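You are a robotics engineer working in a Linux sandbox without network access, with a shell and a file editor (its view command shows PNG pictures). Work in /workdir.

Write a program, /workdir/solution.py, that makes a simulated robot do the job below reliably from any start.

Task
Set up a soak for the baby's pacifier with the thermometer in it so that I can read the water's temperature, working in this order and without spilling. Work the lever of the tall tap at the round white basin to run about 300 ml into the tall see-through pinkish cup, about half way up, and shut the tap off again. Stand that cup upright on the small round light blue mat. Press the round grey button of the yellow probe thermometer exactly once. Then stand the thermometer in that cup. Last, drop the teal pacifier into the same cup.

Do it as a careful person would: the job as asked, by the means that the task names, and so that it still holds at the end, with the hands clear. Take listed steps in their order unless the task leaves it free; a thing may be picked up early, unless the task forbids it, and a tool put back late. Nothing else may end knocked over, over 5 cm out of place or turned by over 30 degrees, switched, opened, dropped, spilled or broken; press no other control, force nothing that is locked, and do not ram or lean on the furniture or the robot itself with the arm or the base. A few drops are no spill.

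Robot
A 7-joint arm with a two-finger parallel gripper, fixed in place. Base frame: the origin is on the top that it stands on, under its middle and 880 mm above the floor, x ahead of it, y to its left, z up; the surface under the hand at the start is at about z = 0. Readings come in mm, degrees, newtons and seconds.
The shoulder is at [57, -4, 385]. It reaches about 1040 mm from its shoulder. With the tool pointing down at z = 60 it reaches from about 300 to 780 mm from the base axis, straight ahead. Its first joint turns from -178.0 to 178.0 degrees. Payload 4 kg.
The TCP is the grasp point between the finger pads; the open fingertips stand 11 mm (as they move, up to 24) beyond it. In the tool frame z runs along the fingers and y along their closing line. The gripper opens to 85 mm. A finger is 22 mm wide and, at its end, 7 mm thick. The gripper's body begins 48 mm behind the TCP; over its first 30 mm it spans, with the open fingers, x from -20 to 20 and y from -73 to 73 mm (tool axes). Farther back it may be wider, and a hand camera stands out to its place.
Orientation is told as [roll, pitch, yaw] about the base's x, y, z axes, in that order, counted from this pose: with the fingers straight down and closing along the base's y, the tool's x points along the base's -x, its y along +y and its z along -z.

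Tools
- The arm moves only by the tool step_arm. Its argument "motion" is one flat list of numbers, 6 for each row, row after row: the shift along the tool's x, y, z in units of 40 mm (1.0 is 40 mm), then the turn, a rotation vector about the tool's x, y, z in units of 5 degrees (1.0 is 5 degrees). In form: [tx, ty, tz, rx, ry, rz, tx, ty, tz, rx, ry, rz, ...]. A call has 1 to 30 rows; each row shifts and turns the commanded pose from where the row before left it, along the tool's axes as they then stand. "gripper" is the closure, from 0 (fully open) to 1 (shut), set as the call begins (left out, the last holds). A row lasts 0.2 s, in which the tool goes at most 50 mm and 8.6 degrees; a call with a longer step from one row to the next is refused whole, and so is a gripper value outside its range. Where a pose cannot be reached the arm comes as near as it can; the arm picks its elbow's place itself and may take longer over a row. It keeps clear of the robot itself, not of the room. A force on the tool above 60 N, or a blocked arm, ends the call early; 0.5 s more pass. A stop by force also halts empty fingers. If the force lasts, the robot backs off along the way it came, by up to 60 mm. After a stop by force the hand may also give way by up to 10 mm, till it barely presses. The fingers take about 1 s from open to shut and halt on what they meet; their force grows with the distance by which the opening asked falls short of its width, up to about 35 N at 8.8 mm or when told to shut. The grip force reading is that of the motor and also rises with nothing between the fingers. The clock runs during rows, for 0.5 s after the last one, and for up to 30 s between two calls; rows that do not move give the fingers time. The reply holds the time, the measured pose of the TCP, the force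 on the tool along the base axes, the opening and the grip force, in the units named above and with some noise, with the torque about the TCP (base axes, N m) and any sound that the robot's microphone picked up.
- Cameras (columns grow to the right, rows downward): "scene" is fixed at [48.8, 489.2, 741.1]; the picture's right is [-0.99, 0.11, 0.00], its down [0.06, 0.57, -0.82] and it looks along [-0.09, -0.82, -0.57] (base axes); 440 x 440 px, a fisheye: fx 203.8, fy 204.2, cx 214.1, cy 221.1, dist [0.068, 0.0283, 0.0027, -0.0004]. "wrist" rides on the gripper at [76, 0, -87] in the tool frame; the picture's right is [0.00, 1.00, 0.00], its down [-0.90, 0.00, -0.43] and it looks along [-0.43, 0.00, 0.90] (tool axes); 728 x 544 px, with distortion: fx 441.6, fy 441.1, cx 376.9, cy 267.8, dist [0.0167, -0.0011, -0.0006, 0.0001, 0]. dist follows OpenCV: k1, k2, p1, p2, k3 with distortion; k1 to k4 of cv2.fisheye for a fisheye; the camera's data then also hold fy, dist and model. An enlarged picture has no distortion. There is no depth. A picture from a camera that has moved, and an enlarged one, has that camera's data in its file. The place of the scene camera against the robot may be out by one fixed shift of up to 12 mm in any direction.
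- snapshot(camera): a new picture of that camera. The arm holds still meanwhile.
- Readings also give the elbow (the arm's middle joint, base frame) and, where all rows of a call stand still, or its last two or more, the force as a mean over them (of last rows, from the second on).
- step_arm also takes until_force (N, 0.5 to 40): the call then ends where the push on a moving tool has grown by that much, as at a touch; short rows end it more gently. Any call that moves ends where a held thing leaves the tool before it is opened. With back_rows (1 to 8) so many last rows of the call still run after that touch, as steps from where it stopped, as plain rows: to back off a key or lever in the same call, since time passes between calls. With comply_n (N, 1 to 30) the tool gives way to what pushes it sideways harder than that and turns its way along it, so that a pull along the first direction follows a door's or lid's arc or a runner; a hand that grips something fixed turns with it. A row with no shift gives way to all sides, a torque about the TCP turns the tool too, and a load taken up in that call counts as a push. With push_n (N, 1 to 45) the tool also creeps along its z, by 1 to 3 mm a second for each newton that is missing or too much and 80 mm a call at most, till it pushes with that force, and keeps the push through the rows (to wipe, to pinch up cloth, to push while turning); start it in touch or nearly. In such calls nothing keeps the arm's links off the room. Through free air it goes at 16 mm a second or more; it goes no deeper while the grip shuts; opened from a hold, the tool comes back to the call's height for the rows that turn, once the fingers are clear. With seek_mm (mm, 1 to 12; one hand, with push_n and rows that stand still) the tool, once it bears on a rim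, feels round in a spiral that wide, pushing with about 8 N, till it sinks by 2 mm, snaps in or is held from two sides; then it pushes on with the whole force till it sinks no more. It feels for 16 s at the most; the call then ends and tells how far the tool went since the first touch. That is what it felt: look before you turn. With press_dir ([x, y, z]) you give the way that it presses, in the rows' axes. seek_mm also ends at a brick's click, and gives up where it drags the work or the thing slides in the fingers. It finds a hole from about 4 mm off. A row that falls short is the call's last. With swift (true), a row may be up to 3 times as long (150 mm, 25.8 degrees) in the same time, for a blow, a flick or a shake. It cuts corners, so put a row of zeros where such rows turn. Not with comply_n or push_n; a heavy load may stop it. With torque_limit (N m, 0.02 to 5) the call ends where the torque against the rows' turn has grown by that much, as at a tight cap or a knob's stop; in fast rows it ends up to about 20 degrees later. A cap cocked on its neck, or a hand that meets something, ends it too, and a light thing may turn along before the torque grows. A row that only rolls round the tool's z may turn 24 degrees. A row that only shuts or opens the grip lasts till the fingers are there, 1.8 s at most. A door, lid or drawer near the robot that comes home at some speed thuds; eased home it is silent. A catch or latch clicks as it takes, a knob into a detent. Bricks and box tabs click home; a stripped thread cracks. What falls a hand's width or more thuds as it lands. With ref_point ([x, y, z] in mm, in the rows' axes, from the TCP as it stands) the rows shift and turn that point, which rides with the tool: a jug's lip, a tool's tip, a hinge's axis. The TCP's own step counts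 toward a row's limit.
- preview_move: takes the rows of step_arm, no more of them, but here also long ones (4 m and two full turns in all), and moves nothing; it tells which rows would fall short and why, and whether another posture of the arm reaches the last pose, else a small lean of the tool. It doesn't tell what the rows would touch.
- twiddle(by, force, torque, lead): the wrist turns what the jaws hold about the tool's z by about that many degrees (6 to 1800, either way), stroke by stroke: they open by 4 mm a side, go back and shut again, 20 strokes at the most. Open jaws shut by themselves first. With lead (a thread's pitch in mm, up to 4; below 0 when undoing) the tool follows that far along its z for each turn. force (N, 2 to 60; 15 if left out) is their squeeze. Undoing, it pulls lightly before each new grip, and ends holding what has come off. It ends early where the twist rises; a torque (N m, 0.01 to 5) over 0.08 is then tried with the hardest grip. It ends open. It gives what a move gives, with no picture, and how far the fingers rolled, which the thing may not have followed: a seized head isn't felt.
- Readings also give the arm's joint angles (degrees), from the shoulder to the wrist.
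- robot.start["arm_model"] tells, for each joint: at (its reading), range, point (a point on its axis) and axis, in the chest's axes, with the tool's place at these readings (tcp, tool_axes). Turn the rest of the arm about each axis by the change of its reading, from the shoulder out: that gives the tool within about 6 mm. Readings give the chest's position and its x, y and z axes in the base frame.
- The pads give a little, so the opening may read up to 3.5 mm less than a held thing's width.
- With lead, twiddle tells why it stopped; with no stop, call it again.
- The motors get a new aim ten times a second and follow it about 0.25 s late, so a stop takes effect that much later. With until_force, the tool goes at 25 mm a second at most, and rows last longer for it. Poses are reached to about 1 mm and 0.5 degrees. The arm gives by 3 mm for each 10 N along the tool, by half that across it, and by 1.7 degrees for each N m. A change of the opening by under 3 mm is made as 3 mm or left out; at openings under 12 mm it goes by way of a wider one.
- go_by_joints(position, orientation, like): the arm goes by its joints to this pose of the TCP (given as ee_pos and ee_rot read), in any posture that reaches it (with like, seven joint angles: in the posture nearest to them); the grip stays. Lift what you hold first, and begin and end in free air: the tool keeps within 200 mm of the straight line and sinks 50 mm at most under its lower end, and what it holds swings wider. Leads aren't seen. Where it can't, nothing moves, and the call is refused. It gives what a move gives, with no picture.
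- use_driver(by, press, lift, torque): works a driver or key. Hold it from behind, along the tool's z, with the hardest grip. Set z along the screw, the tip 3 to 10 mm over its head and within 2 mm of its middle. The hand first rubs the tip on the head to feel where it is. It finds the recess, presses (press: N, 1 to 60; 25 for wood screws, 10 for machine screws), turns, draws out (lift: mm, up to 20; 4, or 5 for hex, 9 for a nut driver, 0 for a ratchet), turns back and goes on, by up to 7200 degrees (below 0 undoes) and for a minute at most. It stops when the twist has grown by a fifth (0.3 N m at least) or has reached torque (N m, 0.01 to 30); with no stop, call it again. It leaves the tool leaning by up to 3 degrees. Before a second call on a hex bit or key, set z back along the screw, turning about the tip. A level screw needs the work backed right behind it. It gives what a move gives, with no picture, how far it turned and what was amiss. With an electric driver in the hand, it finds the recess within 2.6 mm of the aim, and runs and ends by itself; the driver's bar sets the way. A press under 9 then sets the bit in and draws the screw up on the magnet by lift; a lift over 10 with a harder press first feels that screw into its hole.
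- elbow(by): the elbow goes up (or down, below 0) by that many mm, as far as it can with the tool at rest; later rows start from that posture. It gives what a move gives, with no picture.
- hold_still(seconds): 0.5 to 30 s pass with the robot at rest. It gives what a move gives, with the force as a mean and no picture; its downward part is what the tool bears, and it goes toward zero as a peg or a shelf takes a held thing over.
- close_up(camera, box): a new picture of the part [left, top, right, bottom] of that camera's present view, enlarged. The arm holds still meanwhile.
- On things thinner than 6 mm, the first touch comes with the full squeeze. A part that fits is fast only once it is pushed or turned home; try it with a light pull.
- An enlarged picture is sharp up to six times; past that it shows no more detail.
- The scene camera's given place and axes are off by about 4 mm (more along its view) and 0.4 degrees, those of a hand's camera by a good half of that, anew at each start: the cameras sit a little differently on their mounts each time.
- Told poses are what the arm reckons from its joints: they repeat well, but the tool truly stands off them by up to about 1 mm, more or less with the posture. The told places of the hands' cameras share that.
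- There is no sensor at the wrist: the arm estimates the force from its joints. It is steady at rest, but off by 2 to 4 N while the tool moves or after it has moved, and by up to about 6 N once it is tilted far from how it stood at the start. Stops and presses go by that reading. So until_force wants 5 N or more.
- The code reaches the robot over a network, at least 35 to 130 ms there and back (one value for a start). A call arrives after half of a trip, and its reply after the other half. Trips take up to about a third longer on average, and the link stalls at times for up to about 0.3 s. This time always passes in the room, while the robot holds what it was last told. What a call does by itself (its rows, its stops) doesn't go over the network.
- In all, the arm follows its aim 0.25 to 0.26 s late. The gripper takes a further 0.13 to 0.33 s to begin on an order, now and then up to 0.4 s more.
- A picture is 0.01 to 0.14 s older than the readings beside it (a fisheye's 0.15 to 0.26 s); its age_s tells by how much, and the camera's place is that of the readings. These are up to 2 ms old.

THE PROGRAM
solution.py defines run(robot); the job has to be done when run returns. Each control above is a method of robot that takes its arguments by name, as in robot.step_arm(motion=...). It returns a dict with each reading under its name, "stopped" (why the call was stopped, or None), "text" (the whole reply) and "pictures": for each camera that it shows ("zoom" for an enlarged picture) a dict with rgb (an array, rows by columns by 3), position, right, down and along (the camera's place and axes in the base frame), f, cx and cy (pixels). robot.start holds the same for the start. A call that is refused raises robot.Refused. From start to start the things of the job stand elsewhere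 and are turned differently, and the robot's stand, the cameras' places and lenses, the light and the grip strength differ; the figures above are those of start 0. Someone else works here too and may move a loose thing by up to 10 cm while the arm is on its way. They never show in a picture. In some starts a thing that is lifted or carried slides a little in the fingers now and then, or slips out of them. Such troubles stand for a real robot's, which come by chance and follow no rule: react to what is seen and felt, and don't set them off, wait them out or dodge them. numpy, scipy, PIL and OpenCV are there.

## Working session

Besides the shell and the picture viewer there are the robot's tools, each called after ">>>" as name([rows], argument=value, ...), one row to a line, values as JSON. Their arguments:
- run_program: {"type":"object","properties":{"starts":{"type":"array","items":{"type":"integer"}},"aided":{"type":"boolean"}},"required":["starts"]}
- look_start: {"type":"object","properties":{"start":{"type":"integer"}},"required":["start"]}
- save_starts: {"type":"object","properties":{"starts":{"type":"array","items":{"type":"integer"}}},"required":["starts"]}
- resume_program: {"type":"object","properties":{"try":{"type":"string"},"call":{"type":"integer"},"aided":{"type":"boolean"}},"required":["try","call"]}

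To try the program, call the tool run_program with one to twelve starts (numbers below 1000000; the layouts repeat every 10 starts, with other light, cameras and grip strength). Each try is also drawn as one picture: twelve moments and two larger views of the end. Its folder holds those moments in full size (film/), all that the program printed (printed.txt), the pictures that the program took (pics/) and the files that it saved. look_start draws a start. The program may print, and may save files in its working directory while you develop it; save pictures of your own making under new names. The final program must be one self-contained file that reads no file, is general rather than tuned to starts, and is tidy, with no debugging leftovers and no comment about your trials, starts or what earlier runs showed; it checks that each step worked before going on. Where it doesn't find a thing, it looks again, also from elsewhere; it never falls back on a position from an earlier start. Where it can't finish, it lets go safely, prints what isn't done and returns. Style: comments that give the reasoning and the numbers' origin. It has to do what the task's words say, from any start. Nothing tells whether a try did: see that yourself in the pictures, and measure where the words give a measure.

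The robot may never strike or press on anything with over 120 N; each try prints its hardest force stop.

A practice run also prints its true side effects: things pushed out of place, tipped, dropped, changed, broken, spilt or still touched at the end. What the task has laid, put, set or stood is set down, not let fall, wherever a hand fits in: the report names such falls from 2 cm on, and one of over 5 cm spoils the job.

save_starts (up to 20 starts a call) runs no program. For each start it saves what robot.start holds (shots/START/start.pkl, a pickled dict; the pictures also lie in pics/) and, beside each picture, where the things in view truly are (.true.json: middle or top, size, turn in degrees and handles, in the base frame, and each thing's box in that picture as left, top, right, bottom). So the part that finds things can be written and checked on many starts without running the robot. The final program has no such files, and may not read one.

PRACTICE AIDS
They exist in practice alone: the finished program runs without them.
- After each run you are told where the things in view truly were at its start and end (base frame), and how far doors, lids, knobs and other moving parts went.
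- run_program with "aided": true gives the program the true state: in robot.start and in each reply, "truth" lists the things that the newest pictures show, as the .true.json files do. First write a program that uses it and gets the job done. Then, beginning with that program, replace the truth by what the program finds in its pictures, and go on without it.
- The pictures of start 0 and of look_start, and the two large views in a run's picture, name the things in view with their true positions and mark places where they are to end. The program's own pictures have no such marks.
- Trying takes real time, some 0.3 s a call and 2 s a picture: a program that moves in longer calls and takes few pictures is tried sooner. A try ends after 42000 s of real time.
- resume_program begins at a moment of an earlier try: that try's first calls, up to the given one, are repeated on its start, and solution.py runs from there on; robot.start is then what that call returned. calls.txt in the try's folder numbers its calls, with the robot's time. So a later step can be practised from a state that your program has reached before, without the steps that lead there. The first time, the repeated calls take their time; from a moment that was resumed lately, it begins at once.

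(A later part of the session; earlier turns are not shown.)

View /tmp/m.png

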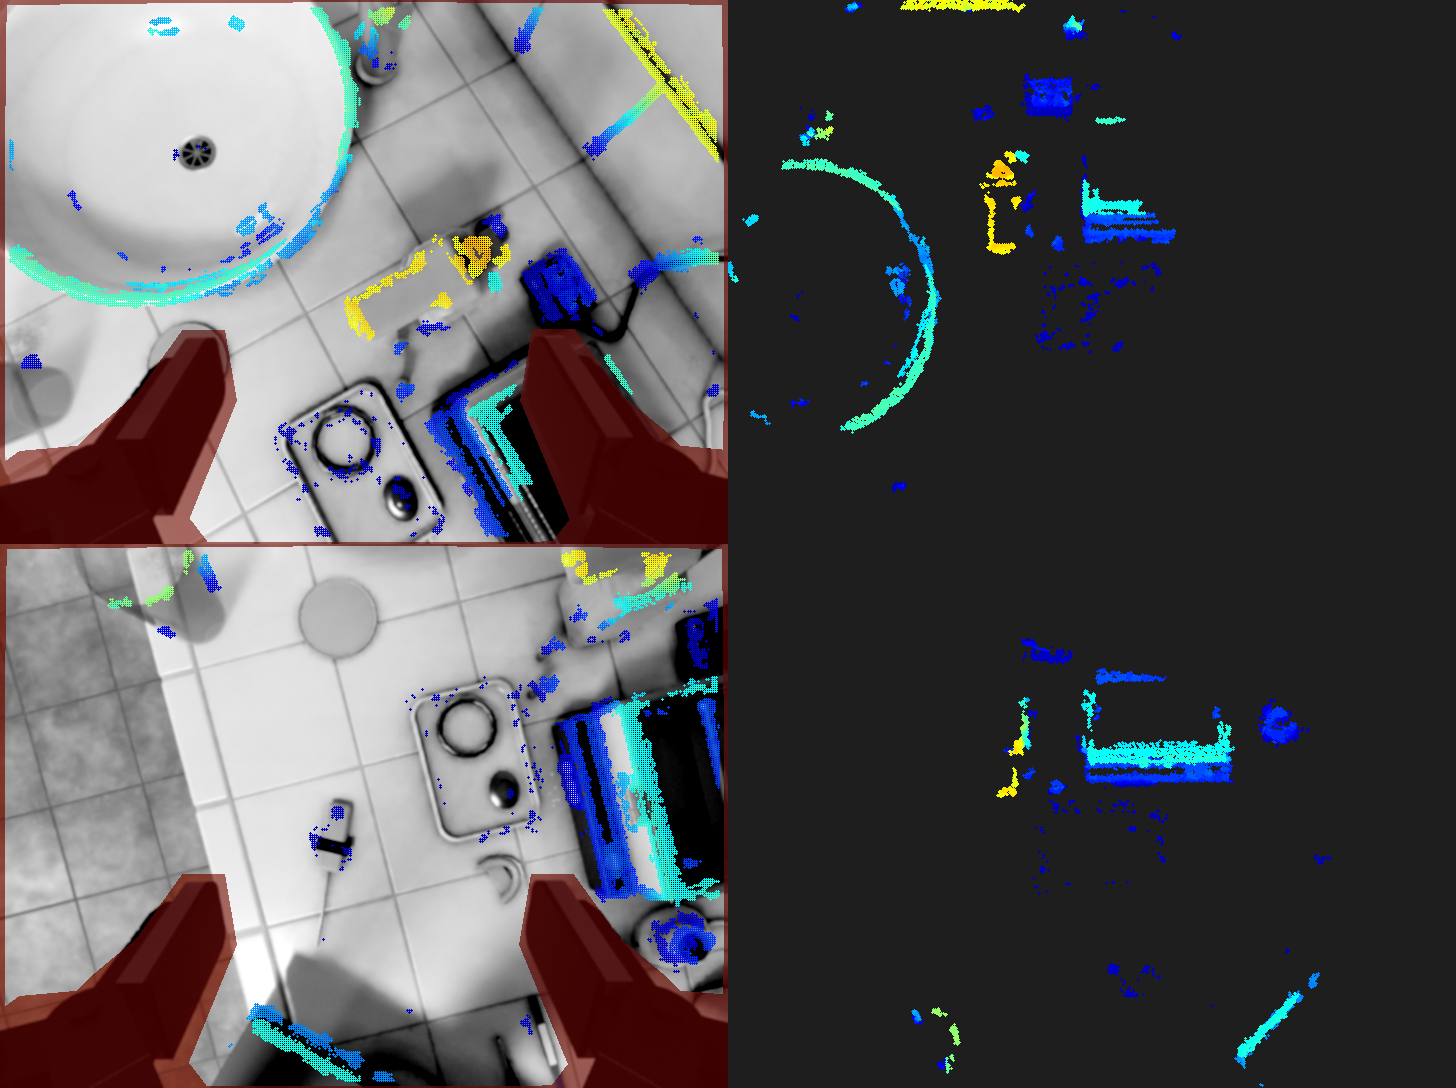

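>>> run_program(starts=[10,1,2,3,14,5,6,17,8,9], aided=true)

```text
start 10: the program ran to its end; ended at 94 s after 45 calls; force stops 0; side effects: none; picture: runs/014_start10/film.png
truly, at the start (base frame, mm): measuring cup middle [739.0, 50.0, 68.0], turned -91.0 degrees; drip mat middle [627.0, -34.0, 2.0], turned -73.0 degrees; probe thermometer start button middle [333.0, -18.0, 16.0], slid to -0.0 (shut 0.0, open 2.0); probe thermometer middle [274.0, -62.0, 7.0], turned -143.0 degrees; pacifier middle [681.0, -234.0, 17.0], turned 180.0 degrees; toothpaste tube middle [457.0, -514.0, 558.0], turned -171.0 degrees; toothpaste tube middle [358.0, -549.0, 558.0], turned 174.0 degrees; lens solution bottle middle [237.0, -514.0, 546.0], turned -162.0 degrees; toothpaste tube middle [456.0, -589.0, 558.0], turned 169.0 degrees; battery cover middle [615.0, -418.0, 162.0], turned to -0.0 degrees (shut 0.0, open 120.0)
truly, at the end (base frame, mm): measuring cup middle [739.0, 50.0, 68.0], turned -91.0 degrees; drip mat middle [627.0, -34.0, 2.0], turned -73.0 degrees; probe thermometer middle [274.0, -62.0, 7.0], turned -143.0 degrees; pacifier middle [681.0, -234.0, 17.0], turned 180.0 degrees; counter tap middle [866.0, -480.0, 152.0], turned to 0.0 degrees (shut 0.0, open 45.0); automatic soap dispenser middle [615.0, -369.0, 85.0], turned 180.0 degrees; battery charger middle [545.0, -515.0, 21.0], turned 180.0 degrees; gold bangle middle [520.0, -225.0, 9.0], turned 180.0 degrees; ultrasonic cleaner lid middle [400.0, -414.0, 106.0], turned to -0.0 degrees (shut 0.0, open 105.0); jewelry dish middle [480.0, -225.0, 7.0], turned 180.0 degrees; toothpaste tube middle [457.0, -514.0, 558.0], turned -171.0 degrees
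truly, parts that move: probe thermometer start button slides from 0 (shut) to 2 (open) mm: -0 at the start, -0 to -0 on the way, -0 at the end; battery cover turns from 0 (shut) to 120 (open) degrees: -0 at the start, -0 to -0 on the way, -0 at the end; ultrasonic cleaner lid turns from 0 (shut) to 105 (open) degrees: -0 at the start, -0 to -0 on the way, -0 at the end; ultrasonic cleaner start button slides from 0 (shut) to 3 (open) mm: -0 at the start, -0 to -0 on the way, -0 at the end; counter tap turns from 0 (shut) to 45 (open) degrees: 0 at the start, 0 to 0 on the way, 0 at the end; toothpaste tube lid turns from 0 (shut) to 150 (open) degrees: -0 at the start, -0 to -0 on the way, -0 at the end; toothpaste tube lid turns from 0 (shut) to 150 (open) degrees: -0 at the start, -0 to -0 on the way, -0 at the end; toothpaste tube lid turns from 0 (shut) to 150 (open) degrees: -0 at the start, -0 to -0 on the way, -0 at the end
PIC survey 3.0 [-23.0, -3.0, 1.0, 85.0, -0.0, 83.0, -160.0]
PIC basin 7.7 [19.0, 11.0, 6.0, 100.0, 68.0, 43.0, -90.0]
PIC scanB 15.0 [-35.0, 15.0, -2.0, 102.0, -4.0, 28.0, 8.0]
PIC scanB 16.1 [-30.0, 20.0, 0.0, 95.0, -2.0, 30.0, 2.0]
PIC scanB 17.4 [-26.0, 12.0, 2.0, 106.0, 1.0, 26.0, -2.0]
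PIC scanB 18.7 [-40.0, 10.0, -2.0, 108.0, -11.0, 27.0, 16.0]
PIC scanB 20.0 [-40.0, 18.0, -1.0, 97.0, -10.0, 30.0, 17.0]
PIC shelf 38.0 [16.0, 17.0, -1.0, 126.0, -83.0, -92.0, 37.0]
PIC shelf 40.6 [10.0, 34.0, -8.0, 94.0, -89.0, -105.0, 52.0]
PIC scanA 45.4 [23.0, 3.0, -7.0, 109.0, -142.0, -69.0, 82.0]
PIC scanA 46.6 [21.0, 8.0, -6.0, 103.0, -141.0, -68.0, 84.0]
PIC scanA 47.9 [27.0, 6.0, -10.0, 106.0, -142.0, -73.0, 76.0]
PIC scanA 49.2 [25.0, -2.0, -9.0, 114.0, -142.0, -71.0, 78.0]
PIC scanA 50.6 [19.0, 0.0, -3.0, 111.0, -142.0, -64.0, 88.0]
PIC thermo 70.7 [-141.0, 66.0, -48.0, 141.0, -160.0, -25.0, -70.0]
PIC mat 81.2 [-5.0, 37.0, -1.0, 129.0, 1.0, -21.0, 0.0]
PIC paci 83.6 [-23.0, 38.0, -2.0, 111.0, 5.0, -4.0, -2.0]
PIC cup 86.2 [5.0, 22.0, 1.0, 113.0, 3.0, 5.0, -4.0]
PIC tap 91.0 [4.0, 40.0, -1.0, 97.0, -72.0, -56.0, 41.0]
PIC lever 93.8 [-16.0, 56.0, 10.0, 80.0, -46.0, -24.0, 26.0]

start 1: the program ran to its end; ended at 80 s after 39 calls; force stops 0; side effects: none; picture: runs/014_start1/film.png
truly, at the start (base frame, mm): measuring cup middle [641.0, 59.0, 68.0], turned 63.0 degrees; drip mat middle [533.0, -153.0, 2.0], turned -123.0 degrees; probe thermometer start button middle [425.0, 86.0, 16.0], slid to -0.0 (shut 0.0, open 2.0); probe thermometer middle [441.0, 15.0, 7.0], turned -77.0 degrees; pacifier middle [555.0, -60.0, 17.0], turned 70.0 degrees
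truly, at the end (base frame, mm): measuring cup middle [641.0, 59.0, 68.0], turned 63.0 degrees; drip mat middle [533.0, -153.0, 2.0], turned -123.0 degrees; probe thermometer middle [441.0, 15.0, 7.0], turned -77.0 degrees; pacifier middle [555.0, -60.0, 17.0], turned 70.0 degrees; counter tap middle [766.0, -480.0, 152.0], turned to 0.0 degrees (shut 0.0, open 45.0); battery cover middle [515.0, -418.0, 162.0], turned to -0.0 degrees (shut 0.0, open 120.0); automatic soap dispenser middle [515.0, -369.0, 85.0], turned 180.0 degrees; rechargeable battery middle [480.0, -330.0, 25.0], turned 180.0 degrees; battery middle [440.0, -310.0, 25.0], turned 180.0 degrees; battery charger plug middle [400.0, -626.0, 210.0], turned 180.0 degrees; battery charger middle [445.0, -515.0, 21.0], turned 180.0 degrees; battery charger cord middle [399.0, -590.0, 59.0]; gold bangle middle [420.0, -225.0, 9.0], turned 180.0 degrees; ultrasonic cleaner lid middle [300.0, -414.0, 106.0], turned to -0.0 degrees (shut 0.0, open 105.0); jewelry dish middle [380.0, -225.0, 7.0], turned 180.0 degrees
truly, parts that move: probe thermometer start button slides from 0 (shut) to 2 (open) mm: -0 at the start, -0 to -0 on the way, -0 at the end; battery cover turns from 0 (shut) to 120 (open) degrees: -0 at the start, -0 to -0 on the way, -0 at the end; ultrasonic cleaner lid turns from 0 (shut) to 105 (open) degrees: -0 at the start, -0 to -0 on the way, -0 at the end; ultrasonic cleaner start button slides from 0 (shut) to 3 (open) mm: -0 at the start, -0 to -0 on the way, -0 at the end; counter tap turns from 0 (shut) to 45 (open) degrees: 0 at the start, 0 to 0 on the way, 0 at the end; nail care drawer slides from 0 (shut) to 380 (open) mm: 0 at the start, 0 to 0 on the way, 0 at the end
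PIC survey 6.7 [3.0, -3.0, 4.0, 85.0, 0.0, 83.0, 160.0]
PIC basin 11.5 [-60.0, 4.0, -1.0, 109.0, -69.0, 56.0, 98.0]
PIC scanB 18.3 [-40.0, 4.0, 0.0, 116.0, -9.0, 25.0, 13.0]
PIC scanB 19.6 [-34.0, 9.0, 1.0, 110.0, -3.0, 26.0, 4.0]
PIC scanB 21.1 [-32.0, 1.0, 1.0, 119.0, 0.0, 25.0, -0.0]
PIC scanB 22.6 [-39.0, -0.0, 7.0, 120.0, -17.0, 26.0, 26.0]
PIC scanB 24.1 [-39.0, 8.0, 8.0, 111.0, -18.0, 28.0, 26.0]
PIC scanA 42.1 [-143.0, 32.0, -110.0, 114.0, -2.0, 63.0, 69.0]
PIC scanA 43.4 [-132.0, 29.0, -102.0, 112.0, -5.0, 60.0, 68.0]
PIC scanA 44.9 [-149.0, 32.0, -120.0, 120.0, -4.0, 60.0, 64.0]
PIC scanA 46.4 [-151.0, 38.0, -115.0, 116.0, 0.0, 67.0, 69.0]
PIC scanA 47.8 [-137.0, 35.0, -102.0, 109.0, 2.0, 66.0, 70.0]
PIC thermo 65.0 [1.0, 26.0, -1.0, 130.0, 2.0, 11.0, -2.0]
PIC mat 67.5 [-20.0, 32.0, -2.0, 124.0, 1.0, 1.0, 2.0]
PIC paci 70.0 [-8.0, 28.0, -1.0, 141.0, 1.0, -24.0, 0.0]
PIC cup 72.6 [9.0, 11.0, 3.0, 129.0, -6.0, -1.0, 5.0]
PIC tap 77.1 [6.0, 32.0, 1.0, 117.0, -66.0, -60.0, 28.0]
PIC lever 80.3 [-23.0, 49.0, 4.0, 101.0, -27.0, -36.0, 11.0]

start 2: the program ran to its end; ended at 65 s after 38 calls; force stops 0; side effects: none; picture: runs/014_start2/film.png
truly, at the start (base frame, mm): measuring cup middle [548.0, -447.0, 68.0], turned -134.0 degrees; drip mat middle [325.0, -572.0, 2.0], turned 3.0 degrees; probe thermometer start button middle [222.0, -217.0, 16.0], slid to -0.0 (shut 0.0, open 2.0); probe thermometer middle [273.0, -269.0, 7.0], turned -46.0 degrees; pacifier middle [401.0, -471.0, 17.0], turned -112.0 degrees; worn toothbrush head middle [-72.0, -369.0, 186.0], turned 135.0 degrees; battery cover middle [140.0, -730.0, 162.0], turned to -0.0 degrees (shut 0.0, open 120.0); ultrasonic cleaner lid middle [-10.0, -576.0,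 106.0], turned to -0.0 degrees (shut 0.0, open 105.0); silver brooch middle [134.0, -488.0, 11.0], turned 135.0 degrees; jewelry dish middle [180.0, -498.0, 7.0], turned 135.0 degrees; gold bangle middle [209.0, -527.0, 9.0], turned 135.0 degrees; ultrasonic cleaner start button middle [6.0, -475.0, 53.0], slid to -0.0 (shut 0.0, open 3.0)
truly, at the end (base frame, mm): measuring cup middle [548.0, -447.0, 68.0], turned -134.0 degrees; drip mat middle [325.0, -572.0, 2.0], turned 3.0 degrees; probe thermometer middle [273.0, -269.0, 7.0], turned -46.0 degrees; counter tap middle [273.0, -952.0, 152.0], turned to 0.0 degrees (shut 0.0, open 45.0); battery cover middle [140.0, -730.0, 162.0], turned to -0.0 degrees (shut 0.0, open 120.0); automatic soap dispenser middle [174.0, -696.0, 85.0], turned 135.0 degrees; rechargeable battery middle [177.0, -643.0, 25.0], turned 135.0 degrees; battery middle [163.0, -601.0, 25.0], turned 135.0 degrees; battery charger middle [21.0, -750.0, 21.0], turned 135.0 degrees; gold bangle middle [209.0, -527.0, 9.0], turned 135.0 degrees; ultrasonic cleaner lid middle [-10.0, -576.0, 106.0], turned to -0.0 degrees (shut 0.0, open 105.0); jewelry dish middle [180.0, -498.0, 7.0], turned 135.0 degrees; ultrasonic cleaner middle [0.0, -566.0, 50.0], turned 135.0 degrees
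truly, parts that move: probe thermometer start button slides from 0 (shut) to 2 (open) mm: -0 at the start, -0 to -0 on the way, -0 at the end; battery cover turns from 0 (shut) to 120 (open) degrees: -0 at the start, -0 to -0 on the way, -0 at the end; ultrasonic cleaner lid turns from 0 (shut) to 105 (open) degrees: -0 at the start, -0 to -0 on the way, -0 at the end; ultrasonic cleaner start button slides from 0 (shut) to 3 (open) mm: -0 at the start, -0 to -0 on the way, -0 at the end; counter tap turns from 0 (shut) to 45 (open) degrees: 0 at the start, 0 to 0 on the way, 0 at the end; tweezers leg turns from 0 (shut) to 6 (open) degrees: -0 at the start, -0 to -0 on the way, -0 at the end
PIC survey 3.2 [-60.0, -3.0, 7.0, 85.0, 1.0, 83.0, -161.0]
PIC basin 8.3 [-28.0, 13.0, 12.0, 98.0, 65.0, 36.0, -85.0]
PIC scanB 15.4 [-86.0, 20.0, -5.0, 95.0, -6.0, 30.0, 12.0]
PIC scanB 16.5 [-76.0, 21.0, -0.0, 94.0, -1.0, 30.0, 2.0]
PIC scanB 18.0 [-85.0, 14.0, -4.0, 103.0, -7.0, 27.0, 12.0]
PIC scanB 19.3 [-92.0, 20.0, -6.0, 95.0, -11.0, 32.0, 21.0]
PIC scanB 20.6 [-84.0, 25.0, -2.0, 87.0, -7.0, 33.0, 13.0]
PIC scanA 32.9 [-64.0, 4.0, -2.0, 99.0, -4.0, 54.0, 10.0]
PIC scanA 34.1 [-59.0, 7.0, -4.0, 96.0, -1.0, 54.0, 2.0]
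PIC scanA 35.4 [-61.0, -1.0, -2.0, 105.0, -2.0, 53.0, 6.0]
PIC scanA 36.8 [-66.0, 2.0, 4.0, 102.0, -8.0, 54.0, 19.0]
PIC scanA 38.2 [-63.0, 10.0, 3.0, 92.0, -6.0, 55.0, 14.0]
PIC thermo 51.6 [-56.0, 23.0, -3.0, 136.0, -8.0, 8.0, 16.0]
PIC mat 53.9 [-71.0, 41.0, -3.0, 117.0, 12.0, -13.0, -4.0]
PIC paci 55.7 [-62.0, 32.0, -5.0, 126.0, 8.0, -14.0, 0.0]
PIC cup 57.7 [-52.0, 20.0, -9.0, 116.0, -9.0, 4.0, 15.0]
PIC tap 62.0 [-46.0, 42.0, 1.0, 94.0, -69.0, -51.0, 41.0]
PIC lever 65.1 [-63.0, 60.0, 13.0, 72.0, -49.0, -18.0, 29.0]

start 3: the program ran to its end; ended at 75 s after 41 calls; force stops 0; side effects: none; picture: runs/014_start3/film.png
truly, at the start (base frame, mm): measuring cup middle [445.0, 513.0, 68.0], turned 59.0 degrees; drip mat middle [524.0, 367.0, 2.0], turned 84.0 degrees; probe thermometer start button middle [330.0, 250.0, 16.0], slid to -0.0 (shut 0.0, open 2.0); probe thermometer middle [262.0, 224.0, 7.0], turned -158.0 degrees
truly, at the end (base frame, mm): measuring cup middle [445.0, 513.0, 68.0], turned 59.0 degrees; drip mat middle [524.0, 367.0, 2.0], turned 84.0 degrees; probe thermometer middle [262.0, 224.0, 7.0], turned -158.0 degrees; counter tap middle [916.0, 238.0, 152.0], turned to 0.0 degrees (shut 0.0, open 45.0); automatic soap dispenser middle [660.0, 139.0, 85.0], turned -135.0 degrees; battery middle [566.0, 128.0, 25.0], turned -135.0 degrees; battery charger middle [714.0, -14.0, 21.0], turned -135.0 degrees; gold bangle middle [491.0, 173.0, 9.0], turned -135.0 degrees; ultrasonic cleaner lid middle [540.0, -45.0, 106.0], turned to -0.0 degrees (shut 0.0, open 105.0); jewelry dish middle [463.0, 145.0, 7.0], turned -135.0 degrees; toothpaste tube middle [651.0, -75.0, 558.0], turned -126.0 degrees
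truly, parts that move: probe thermometer start button slides from 0 (shut) to 2 (open) mm: -0 at the start, -0 to -0 on the way, -0 at the end; lens solution bottle lid turns from 0 (shut) to 150 (open) degrees: -0 at the start, -0 to -0 on the way, -0 at the end; battery cover turns from 0 (shut) to 120 (open) degrees: -0 at the start, -0 to -0 on the way, -0 at the end; ultrasonic cleaner lid turns from 0 (shut) to 105 (open) degrees: -0 at the start, -0 to -0 on the way, -0 at the end; ultrasonic cleaner start button slides from 0 (shut) to 3 (open) mm: -0 at the start, -0 to -0 on the way, -0 at the end; nail care drawer slides from 0 (shut) to 380 (open) mm: 0 at the start, 0 to 0 on the way, 0 at the end; tweezers leg turns from 0 (shut) to 6 (open) degrees: -0 at the start, -0 to -0 on the way, -0 at the end; counter tap turns from 0 (shut) to 45 (open) degrees: 0 at the start, 0 to 0 on the way, 0 at the end
PIC survey 3.5 [72.0, -3.0, -3.0, 85.0, -0.0, 83.0, 160.0]
PIC survey 6.8 [35.0, -3.0, 8.0, 86.0, 1.0, 83.0, 159.0]
PIC basin 11.6 [-3.0, 6.0, -3.0, 107.0, -70.0, 45.0, 94.0]
PIC scanB 15.9 [-7.0, 12.0, -9.0, 106.0, -29.0, 35.0, 52.0]
PIC scanB 17.3 [-6.0, 18.0, -8.0, 98.0, -27.0, 36.0, 50.0]
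PIC scanB 18.9 [1.0, 12.0, -8.0, 105.0, -23.0, 32.0, 42.0]
PIC scanB 20.2 [-8.0, 7.0, -10.0, 113.0, -33.0, 34.0, 56.0]
PIC scanB 21.8 [-13.0, 13.0, -8.0, 105.0, -34.0, 39.0, 62.0]
PIC scanA 35.3 [16.0, 2.0, -8.0, 102.0, -21.0, 65.0, 64.0]
PIC scanA 36.5 [19.0, 7.0, -1.0, 95.0, -22.0, 67.0, 66.0]
PIC scanA 37.9 [26.0, 4.0, -5.0, 99.0, -19.0, 62.0, 56.0]
PIC scanA 39.2 [23.0, -4.0, -3.0, 107.0, -22.0, 64.0, 61.0]
PIC scanA 40.6 [18.0, -0.0, 3.0, 104.0, -23.0, 68.0, 72.0]
PIC thermo 54.5 [36.0, 21.0, -10.0, 143.0, 3.0, 4.0, 12.0]
PIC mat 57.1 [40.0, 38.0, 0.0, 125.0, -8.0, -19.0, 4.0]
PIC paci 62.6 [7.0, 33.0, 1.0, 103.0, -2.0, 8.0, 1.0]
PIC cup 67.3 [69.0, 18.0, 15.0, 120.0, 2.0, 3.0, -9.0]
PIC tap 72.6 [53.0, 38.0, -3.0, 103.0, -74.0, -62.0, 39.0]
PIC lever 75.3 [31.0, 52.0, 6.0, 91.0, -44.0, -32.0, 23.0]

start 14: the program ran to its end; ended at 73 s after 40 calls; force stops 0; side effects: none; picture: runs/014_start14/film.png
truly, at the start (base frame, mm): measuring cup middle [814.0, 48.0, 68.0], turned -161.0 degrees; drip mat middle [516.0, 42.0, 2.0], turned 167.0 degrees; probe thermometer start button middle [373.0, 13.0, 16.0], slid to -0.0 (shut 0.0, open 2.0); probe thermometer middle [377.0, -60.0, 7.0], turned -87.0 degrees; pacifier middle [754.0, -435.0, 17.0], turned -55.0 degrees; toothpaste tube lid middle [457.0, -513.0, 483.0], turned to -0.0 degrees (shut 0.0, open 150.0); toothpaste tube middle [457.0, -514.0, 558.0], turned -171.0 degrees; worn toothbrush head middle [210.0, -313.0, 186.0], turned 180.0 degrees; toothpaste tube middle [456.0, -589.0, 558.0], turned 169.0 degrees; ultrasonic cleaner lid middle [400.0, -414.0, 106.0], turned to -0.0 degrees (shut 0.0, open 105.0); electric toothbrush start button middle [210.0, -299.0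, 100.0], slid to -0.0 (shut 0.0, open 2.0); ultrasonic cleaner plug middle [360.0, -626.0, 210.0], turned 180.0 degrees; ultrasonic cleaner start button middle [340.0, -332.0, 53.0], slid to -0.0 (shut 0.0, open 3.0); toothbrush charger plug middle [240.0, -626.0, 210.0], turned 180.0 degrees; electric toothbrush middle [210.0, -315.0, 83.0], turned 180.0 degrees; battery cover middle [615.0, -418.0, 162.0], turned to -0.0 degrees (shut 0.0, open 120.0)
truly, at the end (base frame, mm): measuring cup middle [814.0, 48.0, 68.0], turned -161.0 degrees; drip mat middle [516.0, 42.0, 2.0], turned 167.0 degrees; probe thermometer middle [377.0, -60.0, 7.0], turned -87.0 degrees; pacifier middle [754.0, -435.0, 17.0], turned -55.0 degrees; counter tap middle [866.0, -480.0, 152.0], turned to 0.0 degrees (shut 0.0, open 45.0); automatic soap dispenser middle [615.0, -369.0, 85.0], turned 180.0 degrees; battery middle [540.0, -310.0, 25.0], turned 180.0 degrees; battery charger plug middle [500.0, -626.0, 210.0], turned 180.0 degrees; battery charger middle [545.0, -515.0, 21.0], turned 180.0 degrees; battery charger cord middle [499.0, -590.0, 59.0]; gold bangle middle [520.0, -225.0, 9.0], turned 180.0 degrees; toothpaste tube lid middle [457.0, -513.0, 483.0], turned to -0.0 degrees (shut 0.0, open 150.0); ultrasonic cleaner lid middle [400.0, -414.0, 106.0], turned to -0.0 degrees (shut 0.0, open 105.0); jewelry dish middle [480.0, -225.0, 7.0], turned 180.0 degrees; toothpaste tube middle [457.0, -514.0, 558.0], turned -171.0 degrees
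truly, parts that move: probe thermometer start button slides from 0 (shut) to 2 (open) mm: -0 at the start, -0 to -0 on the way, -0 at the end; toothpaste tube lid turns from 0 (shut) to 150 (open) degrees: -0 at the start, -0 to -0 on the way, -0 at the end; ultrasonic cleaner lid turns from 0 (shut) to 105 (open) degrees: -0 at the start, -0 to -0 on the way, -0 at the end; electric toothbrush start button slides from 0 (shut) to 2 (open) mm: -0 at the start, -0 to -0 on the way, -0 at the end; ultrasonic cleaner start button slides from 0 (shut) to 3 (open) mm: -0 at the start, -0 to -0 on the way, -0 at the end; battery cover turns from 0 (shut) to 120 (open) degrees: -0 at the start, -0 to -0 on the way, -0 at the end; toothpaste tube lid turns from 0 (shut) to 150 (open) degrees: -0 at the start, -0 to -0 on the way, -0 at the end; toothpaste tube lid turns from 0 (shut) to 150 (open) degrees: -0 at the start, -0 to -0 on the way, -0 at the end
PIC survey 2.3 [-42.0, -3.0, 6.0, 85.0, 0.0, 83.0, -160.0]
PIC survey 5.5 [-4.0, -3.0, -6.0, 85.0, -1.0, 83.0, -159.0]
PIC basin 10.3 [20.0, 11.0, 7.0, 100.0, 67.0, 43.0, -89.0]
PIC scanB 17.9 [-37.0, 15.0, -4.0, 102.0, -4.0, 27.0, 7.0]
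PIC scanB 19.1 [-29.0, 20.0, 1.0, 95.0, -1.0, 30.0, 2.0]
PIC scanB 20.6 [-26.0, 12.0, 2.0, 106.0, 1.0, 26.0, -2.0]
PIC scanB 22.0 [-40.0, 10.0, -2.0, 108.0, -10.0, 27.0, 16.0]
PIC scanB 23.6 [-40.0, 18.0, -1.0, 97.0, -10.0, 30.0, 17.0]
PIC scanA 37.5 [-20.0, 1.0, -8.0, 103.0, -2.0, 53.0, 3.0]
PIC scanA 38.9 [-18.0, 7.0, -9.0, 96.0, 2.0, 54.0, -1.0]
PIC scanA 40.3 [-14.0, -0.0, -12.0, 104.0, 4.0, 53.0, -8.0]
PIC scanA 41.8 [-19.0, -6.0, -5.0, 108.0, -4.0, 54.0, 6.0]
PIC scanA 43.4 [-21.0, 2.0, -2.0, 101.0, -4.0, 54.0, 12.0]
PIC thermo 56.2 [-12.0, 21.0, -1.0, 140.0, -2.0, 5.0, 5.0]
PIC mat 58.4 [5.0, 29.0, -0.0, 131.0, -3.0, -4.0, 3.0]
PIC paci 62.3 [-34.0, 52.0, -1.0, 77.0, -3.0, 16.0, 6.0]
PIC cup 65.4 [4.0, 30.0, 0.0, 98.0, 0.0, 12.0, -1.0]
PIC tap 70.3 [3.0, 40.0, -1.0, 97.0, -72.0, -56.0, 41.0]
PIC lever 73.2 [-16.0, 56.0, 9.0, 80.0, -46.0, -24.0, 26.0]

start 5: the program ran to its end; ended at 92 s after 51 calls; force stops 0; side effects: none; picture: runs/014_start5/film.png
truly, at the start (base frame, mm): measuring cup middle [354.0, 432.0, 68.0], turned 168.0 degrees; drip mat middle [600.0, 307.0, 2.0], turned 151.0 degrees; probe thermometer start button middle [284.0, 195.0, 16.0], slid to -0.0 (shut 0.0, open 2.0); probe thermometer middle [224.0, 154.0, 7.0], turned -146.0 degrees; pacifier middle [449.0, 289.0, 17.0], turned -72.0 degrees
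truly, at the end (base frame, mm): measuring cup middle [354.0, 432.0, 68.0], turned 168.0 degrees; drip mat middle [600.0, 307.0, 2.0], turned 151.0 degrees; probe thermometer middle [224.0, 154.0, 7.0], turned -146.0 degrees; pacifier middle [449.0, 289.0, 17.0], turned -72.0 degrees; counter tap middle [952.0, 273.0, 152.0], turned to 0.0 degrees (shut 0.0, open 45.0); automatic soap dispenser middle [696.0, 174.0, 85.0], turned -135.0 degrees; rechargeable battery middle [643.0, 177.0, 25.0], turned -135.0 degrees; battery middle [601.0, 163.0, 25.0], turned -135.0 degrees; battery charger plug middle [796.0, -89.0, 210.0], turned -135.0 degrees; battery charger cord middle [770.0, -64.0, 59.0]; gold bangle middle [527.0, 209.0, 9.0], turned -135.0 degrees; toothpaste tube lid middle [686.0, -39.0, 483.0], turned to -0.0 degrees (shut 0.0, open 150.0); ultrasonic cleaner lid middle [576.0, -10.0, 106.0], turned to -0.0 degrees (shut 0.0, open 105.0); toothpaste tube lid middle [739.0, -93.0, 483.0], turned to -0.0 degrees (shut 0.0, open 150.0); jewelry dish middle [498.0, 181.0, 7.0], turned -135.0 degrees; toothpaste tube middle [687.0, -40.0, 558.0], turned -126.0 degrees
truly, parts that move: probe thermometer start button slides from 0 (shut) to 2 (open) mm: -0 at the start, -0 to -0 on the way, -0 at the end; toothpaste tube lid turns from 0 (shut) to 150 (open) degrees: -0 at the start, -0 to -0 on the way, -0 at the end; lens solution bottle lid turns from 0 (shut) to 150 (open) degrees: -0 at the start, -0 to -0 on the way, -0 at the end; toothpaste tube lid turns from 0 (shut) to 150 (open) degrees: -0 at the start, -0 to -0 on the way, -0 at the end; toothpaste tube lid turns from 0 (shut) to 150 (open) degrees: -0 at the start, -0 to -0 on the way, -0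 at the end; battery cover turns from 0 (shut) to 120 (open) degrees: -0 at the start, -0 to -0 on the way, -0 at the end; ultrasonic cleaner lid turns from 0 (shut) to 105 (open) degrees: -0 at the start, -0 to -0 on the way, -0 at the end; toothpaste tube lid turns from 0 (shut) to 150 (open) degrees: -0 at the start, -0 to -0 on the way, -0 at the end
PIC survey 3.5 [64.0, -3.0, -9.0, 84.0, -1.0, 83.0, 161.0]
PIC survey 6.3 [28.0, -3.0, 4.0, 85.0, 0.0, 83.0, 160.0]
PIC basin 11.3 [0.0, 12.0, -5.0, 100.0, -68.0, 42.0, 90.0]
PIC scanB 18.3 [20.0, 14.0, 2.0, 103.0, 2.0, 27.0, -4.0]
PIC scanB 19.8 [17.0, 20.0, 0.0, 95.0, 0.0, 30.0, -1.0]
PIC scanB 21.2 [28.0, 16.0, 4.0, 101.0, 7.0, 28.0, -13.0]
PIC scanB 22.6 [23.0, 9.0, 3.0, 110.0, 4.0, 26.0, -7.0]
PIC scanB 24.0 [12.0, 13.0, 0.0, 105.0, -6.0, 27.0, 9.0]
PIC scanA 37.5 [32.0, 2.0, -11.0, 101.0, 3.0, 54.0, -8.0]
PIC scanA 38.7 [29.0, 7.0, -9.0, 96.0, 2.0, 54.0, -3.0]
PIC scanA 40.1 [37.0, 7.0, -12.0, 96.0, 8.0, 54.0, -16.0]
PIC scanA 41.5 [35.0, -2.0, -12.0, 106.0, 5.0, 53.0, -13.0]
PIC scanA 43.0 [30.0, -1.0, -6.0, 105.0, 0.0, 54.0, 0.0]
PIC thermo 71.8 [-55.0, 23.0, -114.0, 135.0, 32.0, 45.0, -25.0]
PIC mat 78.2 [31.0, 40.0, 0.0, 119.0, -9.0, -15.0, 5.0]
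PIC paci 80.5 [41.0, 26.0, 3.0, 125.0, 6.0, 6.0, -11.0]
PIC cup 82.8 [59.0, 11.0, 0.0, 116.0, 9.0, 25.0, -16.0]
PIC tap 89.1 [51.0, 43.0, -5.0, 92.0, -76.0, -61.0, 46.0]
PIC lever 92.1 [32.0, 57.0, 6.0, 79.0, -57.0, -28.0, 36.0]

start 6: the program ran to its end; ended at 73 s after 39 calls; force stops 0; side effects: none; picture: runs/014_start6/film.png
truly, at the start (base frame, mm): measuring cup middle [682.0, 56.0, 68.0], turned 118.0 degrees; drip mat middle [498.0, -72.0, 2.0], turned -133.0 degrees; probe thermometer start button middle [335.0, 106.0, 16.0], slid to -0.0 (shut 0.0, open 2.0); probe thermometer middle [370.0, 42.0, 7.0], turned -62.0 degrees; pacifier middle [617.0, -94.0, 17.0], turned -12.0 degrees
truly, at the end (base frame, mm): measuring cup middle [682.0, 56.0, 68.0], turned 118.0 degrees; drip mat middle [498.0, -72.0, 2.0], turned -133.0 degrees; probe thermometer start button middle [335.0, 106.0, 16.0], slid to -0.0 (shut 0.0, open 2.0); probe thermometer middle [370.0, 42.0, 7.0], turned -62.0 degrees; pacifier middle [617.0, -94.0, 17.0], turned -12.0 degrees; counter tap middle [766.0, -480.0, 152.0], turned to 0.0 degrees (shut 0.0, open 45.0); automatic soap dispenser middle [515.0, -369.0, 85.0], turned 180.0 degrees; rechargeable battery middle [480.0, -330.0, 25.0], turned 180.0 degrees; battery middle [440.0, -310.0, 25.0], turned 180.0 degrees; battery charger plug middle [400.0, -626.0, 210.0], turned 180.0 degrees; battery charger middle [445.0, -515.0, 21.0], turned 180.0 degrees; battery charger cord middle [399.0, -590.0, 59.0]; gold bangle middle [420.0, -225.0, 9.0], turned 180.0 degrees; ultrasonic cleaner lid middle [300.0, -414.0, 106.0], turned to -0.0 degrees (shut 0.0, open 105.0); jewelry dish middle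 [380.0, -225.0, 7.0], turned 180.0 degrees
truly, parts that move: probe thermometer start button slides from 0 (shut) to 2 (open) mm: -0 at the start, -0 to -0 on the way, -0 at the end; battery cover turns from 0 (shut) to 120 (open) degrees: -0 at the start, -0 to -0 on the way, -0 at the end; ultrasonic cleaner lid turns from 0 (shut) to 105 (open) degrees: -0 at the start, -0 to -0 on the way, -0 at the end; ultrasonic cleaner start button slides from 0 (shut) to 3 (open) mm: -0 at the start, -0 to -0 on the way, -0 at the end; counter tap turns from 0 (shut) to 45 (open) degrees: 0 at the start, 0 to 0 on the way, 0 at the end
PIC survey 5.0 [0.0, -3.0, -1.0, 85.0, -0.0, 83.0, 160.0]
PIC basin 9.6 [-62.0, 4.0, -3.0, 109.0, -68.0, 56.0, 98.0]
PIC scanB 16.1 [-41.0, 4.0, -1.0, 115.0, -8.0, 26.0, 12.0]
PIC scanB 17.2 [-35.0, 9.0, -0.0, 110.0, -1.0, 26.0, 2.0]
PIC scanB 18.6 [-33.0, 1.0, -0.0, 119.0, 1.0, 24.0, -1.0]
PIC scanB 19.9 [-40.0, -0.0, 6.0, 120.0, -16.0, 27.0, 24.0]
PIC scanB 21.3 [-40.0, 8.0, 6.0, 111.0, -18.0, 28.0, 27.0]
PIC scanA 37.5 [-143.0, 32.0, -110.0, 115.0, -2.0, 63.0, 69.0]
PIC scanA 38.6 [-133.0, 28.0, -103.0, 112.0, -5.0, 59.0, 68.0]
PIC scanA 39.9 [-149.0, 32.0, -120.0, 120.0, -4.0, 60.0, 64.0]
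PIC scanA 41.2 [-152.0, 38.0, -116.0, 116.0, 1.0, 67.0, 68.0]
PIC scanA 42.7 [-137.0, 35.0, -102.0, 109.0, 1.0, 66.0, 70.0]
PIC thermo 59.0 [7.0, 21.0, -1.0, 141.0, 5.0, 5.0, -6.0]
PIC mat 61.0 [-11.0, 28.0, -0.0, 134.0, 6.0, -5.0, -5.0]
PIC paci 62.8 [-12.0, 31.0, -2.0, 129.0, 2.0, -16.0, 0.0]
PIC cup 65.1 [6.0, 16.0, 1.0, 122.0, -2.0, 1.0, 1.0]
PIC tap 69.5 [6.0, 32.0, 2.0, 117.0, -67.0, -60.0, 29.0]
PIC lever 72.7 [-23.0, 49.0, 4.0, 101.0, -28.0, -36.0, 12.0]

start 17: the program ran to its end; ended at 74 s after 41 calls; force stops 0; side effects: none; picture: runs/014_start17/film.png
truly, at the start (base frame, mm): measuring cup middle [468.0, 552.0, 68.0], turned 61.0 degrees; drip mat middle [604.0, 341.0, 2.0], turned -65.0 degrees; probe thermometer start button middle [386.0, 228.0, 16.0], slid to -0.0 (shut 0.0, open 2.0); probe thermometer middle [324.0, 189.0, 7.0], turned -148.0 degrees; pacifier middle [770.0, 241.0, 17.0], turned 19.0 degrees; face wash tube lid middle [445.0, -280.0, 483.0], turned to -0.0 degrees (shut 0.0, open 150.0); lens solution bottle middle [531.0, -196.0, 546.0], turned -117.0 degrees; worn toothbrush head middle [369.0, -72.0, 186.0], turned -135.0 degrees; face wash tube middle [445.0, -281.0, 558.0], turned -147.0 degrees; toothpaste tube lid middle [641.0, -134.0, 483.0], turned to -0.0 degrees (shut 0.0, open 150.0); lens solution bottle lid middle [531.0, -195.0, 616.0], turned to -0.0 degrees (shut 0.0, open 150.0); lens solution bottle middle [587.0, -250.0, 546.0], turned -147.0 degrees; toothpaste tube middle [641.0, -135.0, 558.0], turned -141.0 degrees; toothpaste tube lid middle [686.0, -39.0, 483.0], turned to -0.0 degrees (shut 0.0, open 150.0); electric toothbrush start button middle [360.0, -63.0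, 100.0], slid to -0.0 (shut 0.0, open 2.0); lens solution bottle lid middle [587.0, -250.0, 616.0], turned to -0.0 degrees (shut 0.0, open 150.0)
truly, at the end (base frame, mm): measuring cup middle [468.0, 552.0, 68.0], turned 61.0 degrees; drip mat middle [604.0, 341.0, 2.0], turned -65.0 degrees; probe thermometer middle [324.0, 189.0, 7.0], turned -148.0 degrees; pacifier middle [770.0, 241.0, 17.0], turned 19.0 degrees; counter tap middle [952.0, 273.0, 152.0], turned to 0.0 degrees (shut 0.0, open 45.0); battery cover middle [730.0, 140.0, 162.0], turned to -0.0 degrees (shut 0.0, open 120.0); automatic soap dispenser middle [696.0, 174.0, 85.0], turned -135.0 degrees; rechargeable battery middle [643.0, 177.0, 25.0], turned -135.0 degrees; battery middle [601.0, 163.0, 25.0], turned -135.0 degrees; battery charger plug middle [796.0, -89.0, 210.0], turned -135.0 degrees; battery charger middle [750.0, 21.0, 21.0], turned -135.0 degrees; battery charger cord middle [770.0, -64.0, 59.0]; gold bangle middle [527.0, 209.0, 9.0], turned -135.0 degrees; ultrasonic cleaner lid middle [576.0, -10.0, 106.0], turned to -0.0 degrees (shut 0.0, open 105.0); jewelry dish middle [498.0, 181.0, 7.0], turned -135.0 degrees; toothpaste tube middle [687.0, -40.0, 558.0], turned -126.0 degrees
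truly, parts that move: probe thermometer start button slides from 0 (shut) to 2 (open) mm: -0 at the start, -0 to -0 on the way, -0 at the end; face wash tube lid turns from 0 (shut) to 150 (open) degrees: -0 at the start, -0 to -0 on the way, -0 at the end; toothpaste tube lid turns from 0 (shut) to 150 (open) degrees: -0 at the start, -0 to -0 on the way, -0 at the end; lens solution bottle lid turns from 0 (shut) to 150 (open) degrees: -0 at the start, -0 to -0 on the way, -0 at the end; toothpaste tube lid turns from 0 (shut) to 150 (open) degrees: -0 at the start, -0 to -0 on the way, -0 at the end; electric toothbrush start button slides from 0 (shut) to 2 (open) mm: -0 at the start, -0 to -0 on the way, -0 at the end; lens solution bottle lid turns from 0 (shut) to 150 (open) degrees: -0 at the start, -0 to -0 on the way, -0 at the end; toothpaste tube lid turns from 0 (shut) to 150 (open) degrees: -0 at the start, -0 to -0 on the way, -0 at the end
PIC survey 3.5 [-12.0, -3.0, 2.0, 85.0, 0.0, 83.0, -160.0]
PIC survey 6.7 [23.0, -3.0, -11.0, 85.0, -1.0, 83.0, -159.0]
PIC basin 14.2 [36.0, 2.0, -0.0, 111.0, 34.0, 9.0, -37.0]
PIC scanB 18.5 [17.0, 14.0, -2.0, 103.0, 3.0, 28.0, -4.0]
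PIC scanB 19.7 [16.0, 20.0, -2.0, 95.0, 2.0, 30.0, -2.0]
PIC scanB 21.1 [26.0, 16.0, 2.0, 101.0, 9.0, 28.0, -15.0]
PIC scanB 22.7 [22.0, 9.0, 1.0, 110.0, 6.0, 26.0, -9.0]
PIC scanB 24.1 [10.0, 13.0, -2.0, 105.0, -5.0, 27.0, 8.0]
PIC scanA 37.5 [33.0, 2.0, -9.0, 101.0, 3.0, 53.0, -8.0]
PIC scanA 38.7 [30.0, 7.0, -8.0, 96.0, 2.0, 54.0, -3.0]
PIC scanA 40.1 [38.0, 6.0, -11.0, 96.0, 8.0, 54.0, -16.0]
PIC scanA 41.5 [36.0, -2.0, -11.0, 106.0, 5.0, 53.0, -13.0]
PIC scanA 42.9 [31.0, -2.0, -4.0, 105.0, -1.0, 54.0, 1.0]
PIC thermo 56.4 [39.0, 21.0, 3.0, 140.0, 4.0, 6.0, -10.0]
PIC mat 58.9 [34.0, 41.0, 2.0, 115.0, -8.0, -11.0, 4.0]
PIC paci 62.6 [20.0, 38.0, 2.0, 93.0, -1.0, 13.0, -0.0]
PIC cup 65.8 [64.0, 22.0, 10.0, 112.0, 4.0, 5.0, -10.0]
PIC tap 71.4 [50.0, 43.0, -5.0, 92.0, -76.0, -61.0, 46.0]
PIC lever 74.3 [32.0, 57.0, 7.0, 80.0, -55.0, -28.0, 34.0]

start 8: the program ran to its end; ended at 85 s after 40 calls; force stops 0; side effects: none; picture: runs/014_start8/film.png
truly, at the start (base frame, mm): measuring cup middle [531.0, 66.0, 68.0], turned -88.0 degrees; drip mat middle [705.0, -4.0, 2.0], turned 99.0 degrees; probe thermometer start button middle [294.0, -36.0, 16.0], slid to -0.0 (shut 0.0, open 2.0); probe thermometer middle [361.0, -66.0, 7.0], turned -25.0 degrees; pacifier middle [557.0, -193.0, 17.0], turned 139.0 degrees
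truly, at the end (base frame, mm): measuring cup middle [531.0, 66.0, 68.0], turned -88.0 degrees; drip mat middle [705.0, -4.0, 2.0], turned 99.0 degrees; probe thermometer middle [361.0, -66.0, 7.0], turned -25.0 degrees; pacifier middle [557.0, -193.0, 17.0], turned 139.0 degrees; counter tap middle [766.0, -480.0, 152.0], turned to 0.0 degrees (shut 0.0, open 45.0); automatic soap dispenser middle [515.0, -369.0, 85.0], turned 180.0 degrees; battery charger plug middle [400.0, -626.0, 210.0], turned 180.0 degrees; battery charger middle [445.0, -515.0, 21.0], turned 180.0 degrees; gold bangle middle [420.0, -225.0, 9.0], turned 180.0 degrees; ultrasonic cleaner lid middle [300.0, -414.0, 106.0], turned to -0.0 degrees (shut 0.0, open 105.0); jewelry dish middle [380.0, -225.0, 7.0], turned 180.0 degrees; toothpaste tube middle [357.0, -514.0, 558.0], turned -171.0 degrees
truly, parts that move: probe thermometer start button slides from 0 (shut) to 2 (open) mm: -0 at the start, -0 to -0 on the way, -0 at the end; battery cover turns from 0 (shut) to 120 (open) degrees: -0 at the start, -0 to -0 on the way, -0 at the end; ultrasonic cleaner lid turns from 0 (shut) to 105 (open) degrees: -0 at the start, -0 to -0 on the way, -0 at the end; counter tap turns from 0 (shut) to 45 (open) degrees: 0 at the start, 0 to 0 on the way, 0 at the end; ultrasonic cleaner start button slides from 0 (shut) to 3 (open) mm: -0 at the start, -0 to -0 on the way, -0 at the end; electric toothbrush start button slides from 0 (shut) to 2 (open) mm: -0 at the start, -0 to -0 on the way, -0 at the end; nail care drawer slides from 0 (shut) to 380 (open) mm: 0 at the start, 0 to 0 on the way, 0 at the end
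PIC survey 6.4 [-1.0, -3.0, -3.0, 85.0, -0.0, 83.0, -160.0]
PIC basin 11.3 [9.0, 1.0, -13.0, 112.0, 70.0, 52.0, -97.0]
PIC scanB 15.9 [-19.0, 7.0, 5.0, 112.0, 31.0, 33.0, -52.0]
PIC scanB 17.9 [-16.0, 12.0, 4.0, 106.0, 32.0, 36.0, -55.0]
PIC scanB 20.1 [-12.0, 5.0, 4.0, 114.0, 36.0, 37.0, -63.0]
PIC scanB 21.6 [-19.0, 2.0, 8.0, 118.0, 30.0, 31.0, -48.0]
PIC scanB 23.0 [-22.0, 10.0, 9.0, 109.0, 24.0, 31.0, -41.0]
PIC scanA 41.4 [71.0, 6.0, 2.0, 122.0, 37.0, 86.0, -139.0]
PIC scanA 43.3 [66.0, 8.0, 6.0, 119.0, 41.0, 82.0, -134.0]
PIC scanA 44.7 [73.0, 11.0, 1.0, 115.0, 36.0, 88.0, -140.0]
PIC scanA 46.3 [76.0, 4.0, -2.0, 123.0, 32.0, 90.0, -145.0]
PIC scanA 47.8 [68.0, 0.0, 3.0, 127.0, 39.0, 84.0, -137.0]
PIC thermo 65.9 [-16.0, 20.0, -3.0, 142.0, 2.0, 4.0, 1.0]
PIC mat 69.9 [-0.0, 41.0, 0.0, 115.0, 1.0, -11.0, -1.0]
PIC paci 72.8 [-23.0, 29.0, 0.0, 135.0, 7.0, -20.0, -3.0]
PIC cup 76.3 [5.0, 5.0, -4.0, 124.0, 3.0, 23.0, -4.0]
PIC tap 81.7 [6.0, 32.0, 1.0, 117.0, -66.0, -59.0, 29.0]
PIC lever 84.9 [-23.0, 49.0, 4.0, 101.0, -28.0, -36.0, 12.0]

start 9: the program ran to its end; ended at 70 s after 39 calls; force stops 0; side effects: none; picture: runs/014_start9/film.png
truly, at the start (base frame, mm): measuring cup middle [702.0, 64.0, 68.0], turned 26.0 degrees; drip mat middle [665.0, -208.0, 2.0], turned -107.0 degrees; probe thermometer start button middle [347.0, 57.0, 16.0], slid to -0.0 (shut 0.0, open 2.0); probe thermometer middle [329.0, -14.0, 7.0], turned -104.0 degrees; pacifier middle [703.0, -453.0, 17.0], turned -27.0 degrees; ultrasonic cleaner lid middle [400.0, -414.0, 106.0], turned to -0.0 degrees (shut 0.0, open 105.0); battery cover middle [615.0, -418.0, 162.0], turned to -0.0 degrees (shut 0.0, open 120.0); ultrasonic cleaner start button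 middle [340.0, -332.0, 53.0], slid to -0.0 (shut 0.0, open 3.0); silver brooch middle [440.0, -250.0, 11.0], turned 180.0 degrees; jewelry dish middle [480.0, -225.0, 7.0], turned 180.0 degrees; gold bangle middle [520.0, -225.0, 9.0], turned 180.0 degrees
truly, at the end (base frame, mm): measuring cup middle [702.0, 64.0, 68.0], turned 26.0 degrees; drip mat middle [665.0, -208.0, 2.0], turned -107.0 degrees; probe thermometer start button middle [347.0, 57.0, 16.0], slid to -0.0 (shut 0.0, open 2.0); probe thermometer middle [329.0, -14.0, 7.0], turned -104.0 degrees; pacifier middle [703.0, -453.0, 17.0], turned -27.0 degrees; counter tap middle [866.0, -480.0, 152.0], turned to 0.0 degrees (shut 0.0, open 45.0); battery cover middle [615.0, -418.0, 162.0], turned to -0.0 degrees (shut 0.0, open 120.0); automatic soap dispenser middle [615.0, -369.0, 85.0], turned 180.0 degrees; rechargeable battery middle [580.0, -330.0, 25.0], turned 180.0 degrees; battery middle [540.0, -310.0, 25.0], turned 180.0 degrees; battery charger plug middle [500.0, -626.0, 210.0], turned 180.0 degrees; battery charger middle [545.0, -515.0, 21.0], turned 180.0 degrees; battery charger cord middle [499.0, -590.0, 59.0]; gold bangle middle [520.0, -225.0, 9.0], turned 180.0 degrees; ultrasonic cleaner lid middle [400.0, -414.0, 106.0], turned to -0.0 degrees (shut 0.0, open 105.0); jewelry dish middle [480.0, -225.0, 7.0], turned 180.0 degrees
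truly, parts that move: probe thermometer start button slides from 0 (shut) to 2 (open) mm: -0 at the start, -0 to -0 on the way, -0 at the end; ultrasonic cleaner lid turns from 0 (shut) to 105 (open) degrees: -0 at the start, -0 to -0 on the way, -0 at the end; battery cover turns from 0 (shut) to 120 (open) degrees: -0 at the start, -0 to -0 on the way, -0 at the end; ultrasonic cleaner start button slides from 0 (shut) to 3 (open) mm: -0 at the start, -0 to -0 on the way, -0 at the end; counter tap turns from 0 (shut) to 45 (open) degrees: 0 at the start, 0 to 0 on the way, 0 at the end; electric toothbrush start button slides from 0 (shut) to 2 (open) mm: -0 at the start, -0 to -0 on the way, -0 at the end; tweezers leg turns from 0 (shut) to 6 (open) degrees: -0 at the start, -0 to -0 on the way, -0 at the end; nail care drawer slides from 0 (shut) to 380 (open) mm: 0 at the start, 0 to 0 on the way, 0 at the end
PIC survey 2.9 [-22.0, -3.0, 2.0, 85.0, -0.0, 83.0, -160.0]
PIC basin 7.5 [18.0, 12.0, 4.0, 100.0, 68.0, 44.0, -90.0]
PIC scanB 14.8 [-35.0, 15.0, -1.0, 102.0, -4.0, 28.0, 7.0]
PIC scanB 16.0 [-30.0, 20.0, 0.0, 95.0, -2.0, 30.0, 3.0]
PIC scanB 17.3 [-26.0, 12.0, 2.0, 106.0, 1.0, 26.0, -2.0]
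PIC scanB 18.6 [-39.0, 10.0, -2.0, 108.0, -10.0, 27.0, 16.0]
PIC scanB 19.9 [-40.0, 18.0, -1.0, 97.0, -10.0, 30.0, 17.0]
PIC scanA 33.3 [-20.0, 1.0, -9.0, 102.0, -1.0, 53.0, 2.0]
PIC scanA 34.4 [-18.0, 7.0, -9.0, 96.0, 1.0, 54.0, -0.0]
PIC scanA 35.8 [-14.0, -0.0, -12.0, 104.0, 4.0, 53.0, -8.0]
PIC scanA 37.2 [-19.0, -6.0, -5.0, 108.0, -3.0, 54.0, 6.0]
PIC scanA 38.5 [-21.0, 2.0, -2.0, 101.0, -5.0, 54.0, 12.0]
PIC thermo 51.0 [-5.0, 6.0, -1.0, 142.0, -1.0, 19.0, 2.0]
PIC mat 53.8 [-20.0, 41.0, 0.0, 116.0, 8.0, -12.0, -6.0]
PIC paci 58.7 [-37.0, 48.0, -2.0, 85.0, -5.0, 11.0, 8.0]
PIC cup 62.6 [7.0, 18.0, 1.0, 119.0, -2.0, 2.0, 1.0]
PIC tap 67.2 [3.0, 40.0, -2.0, 98.0, -71.0, -56.0, 41.0]
PIC lever 70.1 [-16.0, 56.0, 10.0, 80.0, -46.0, -24.0, 26.0]
```

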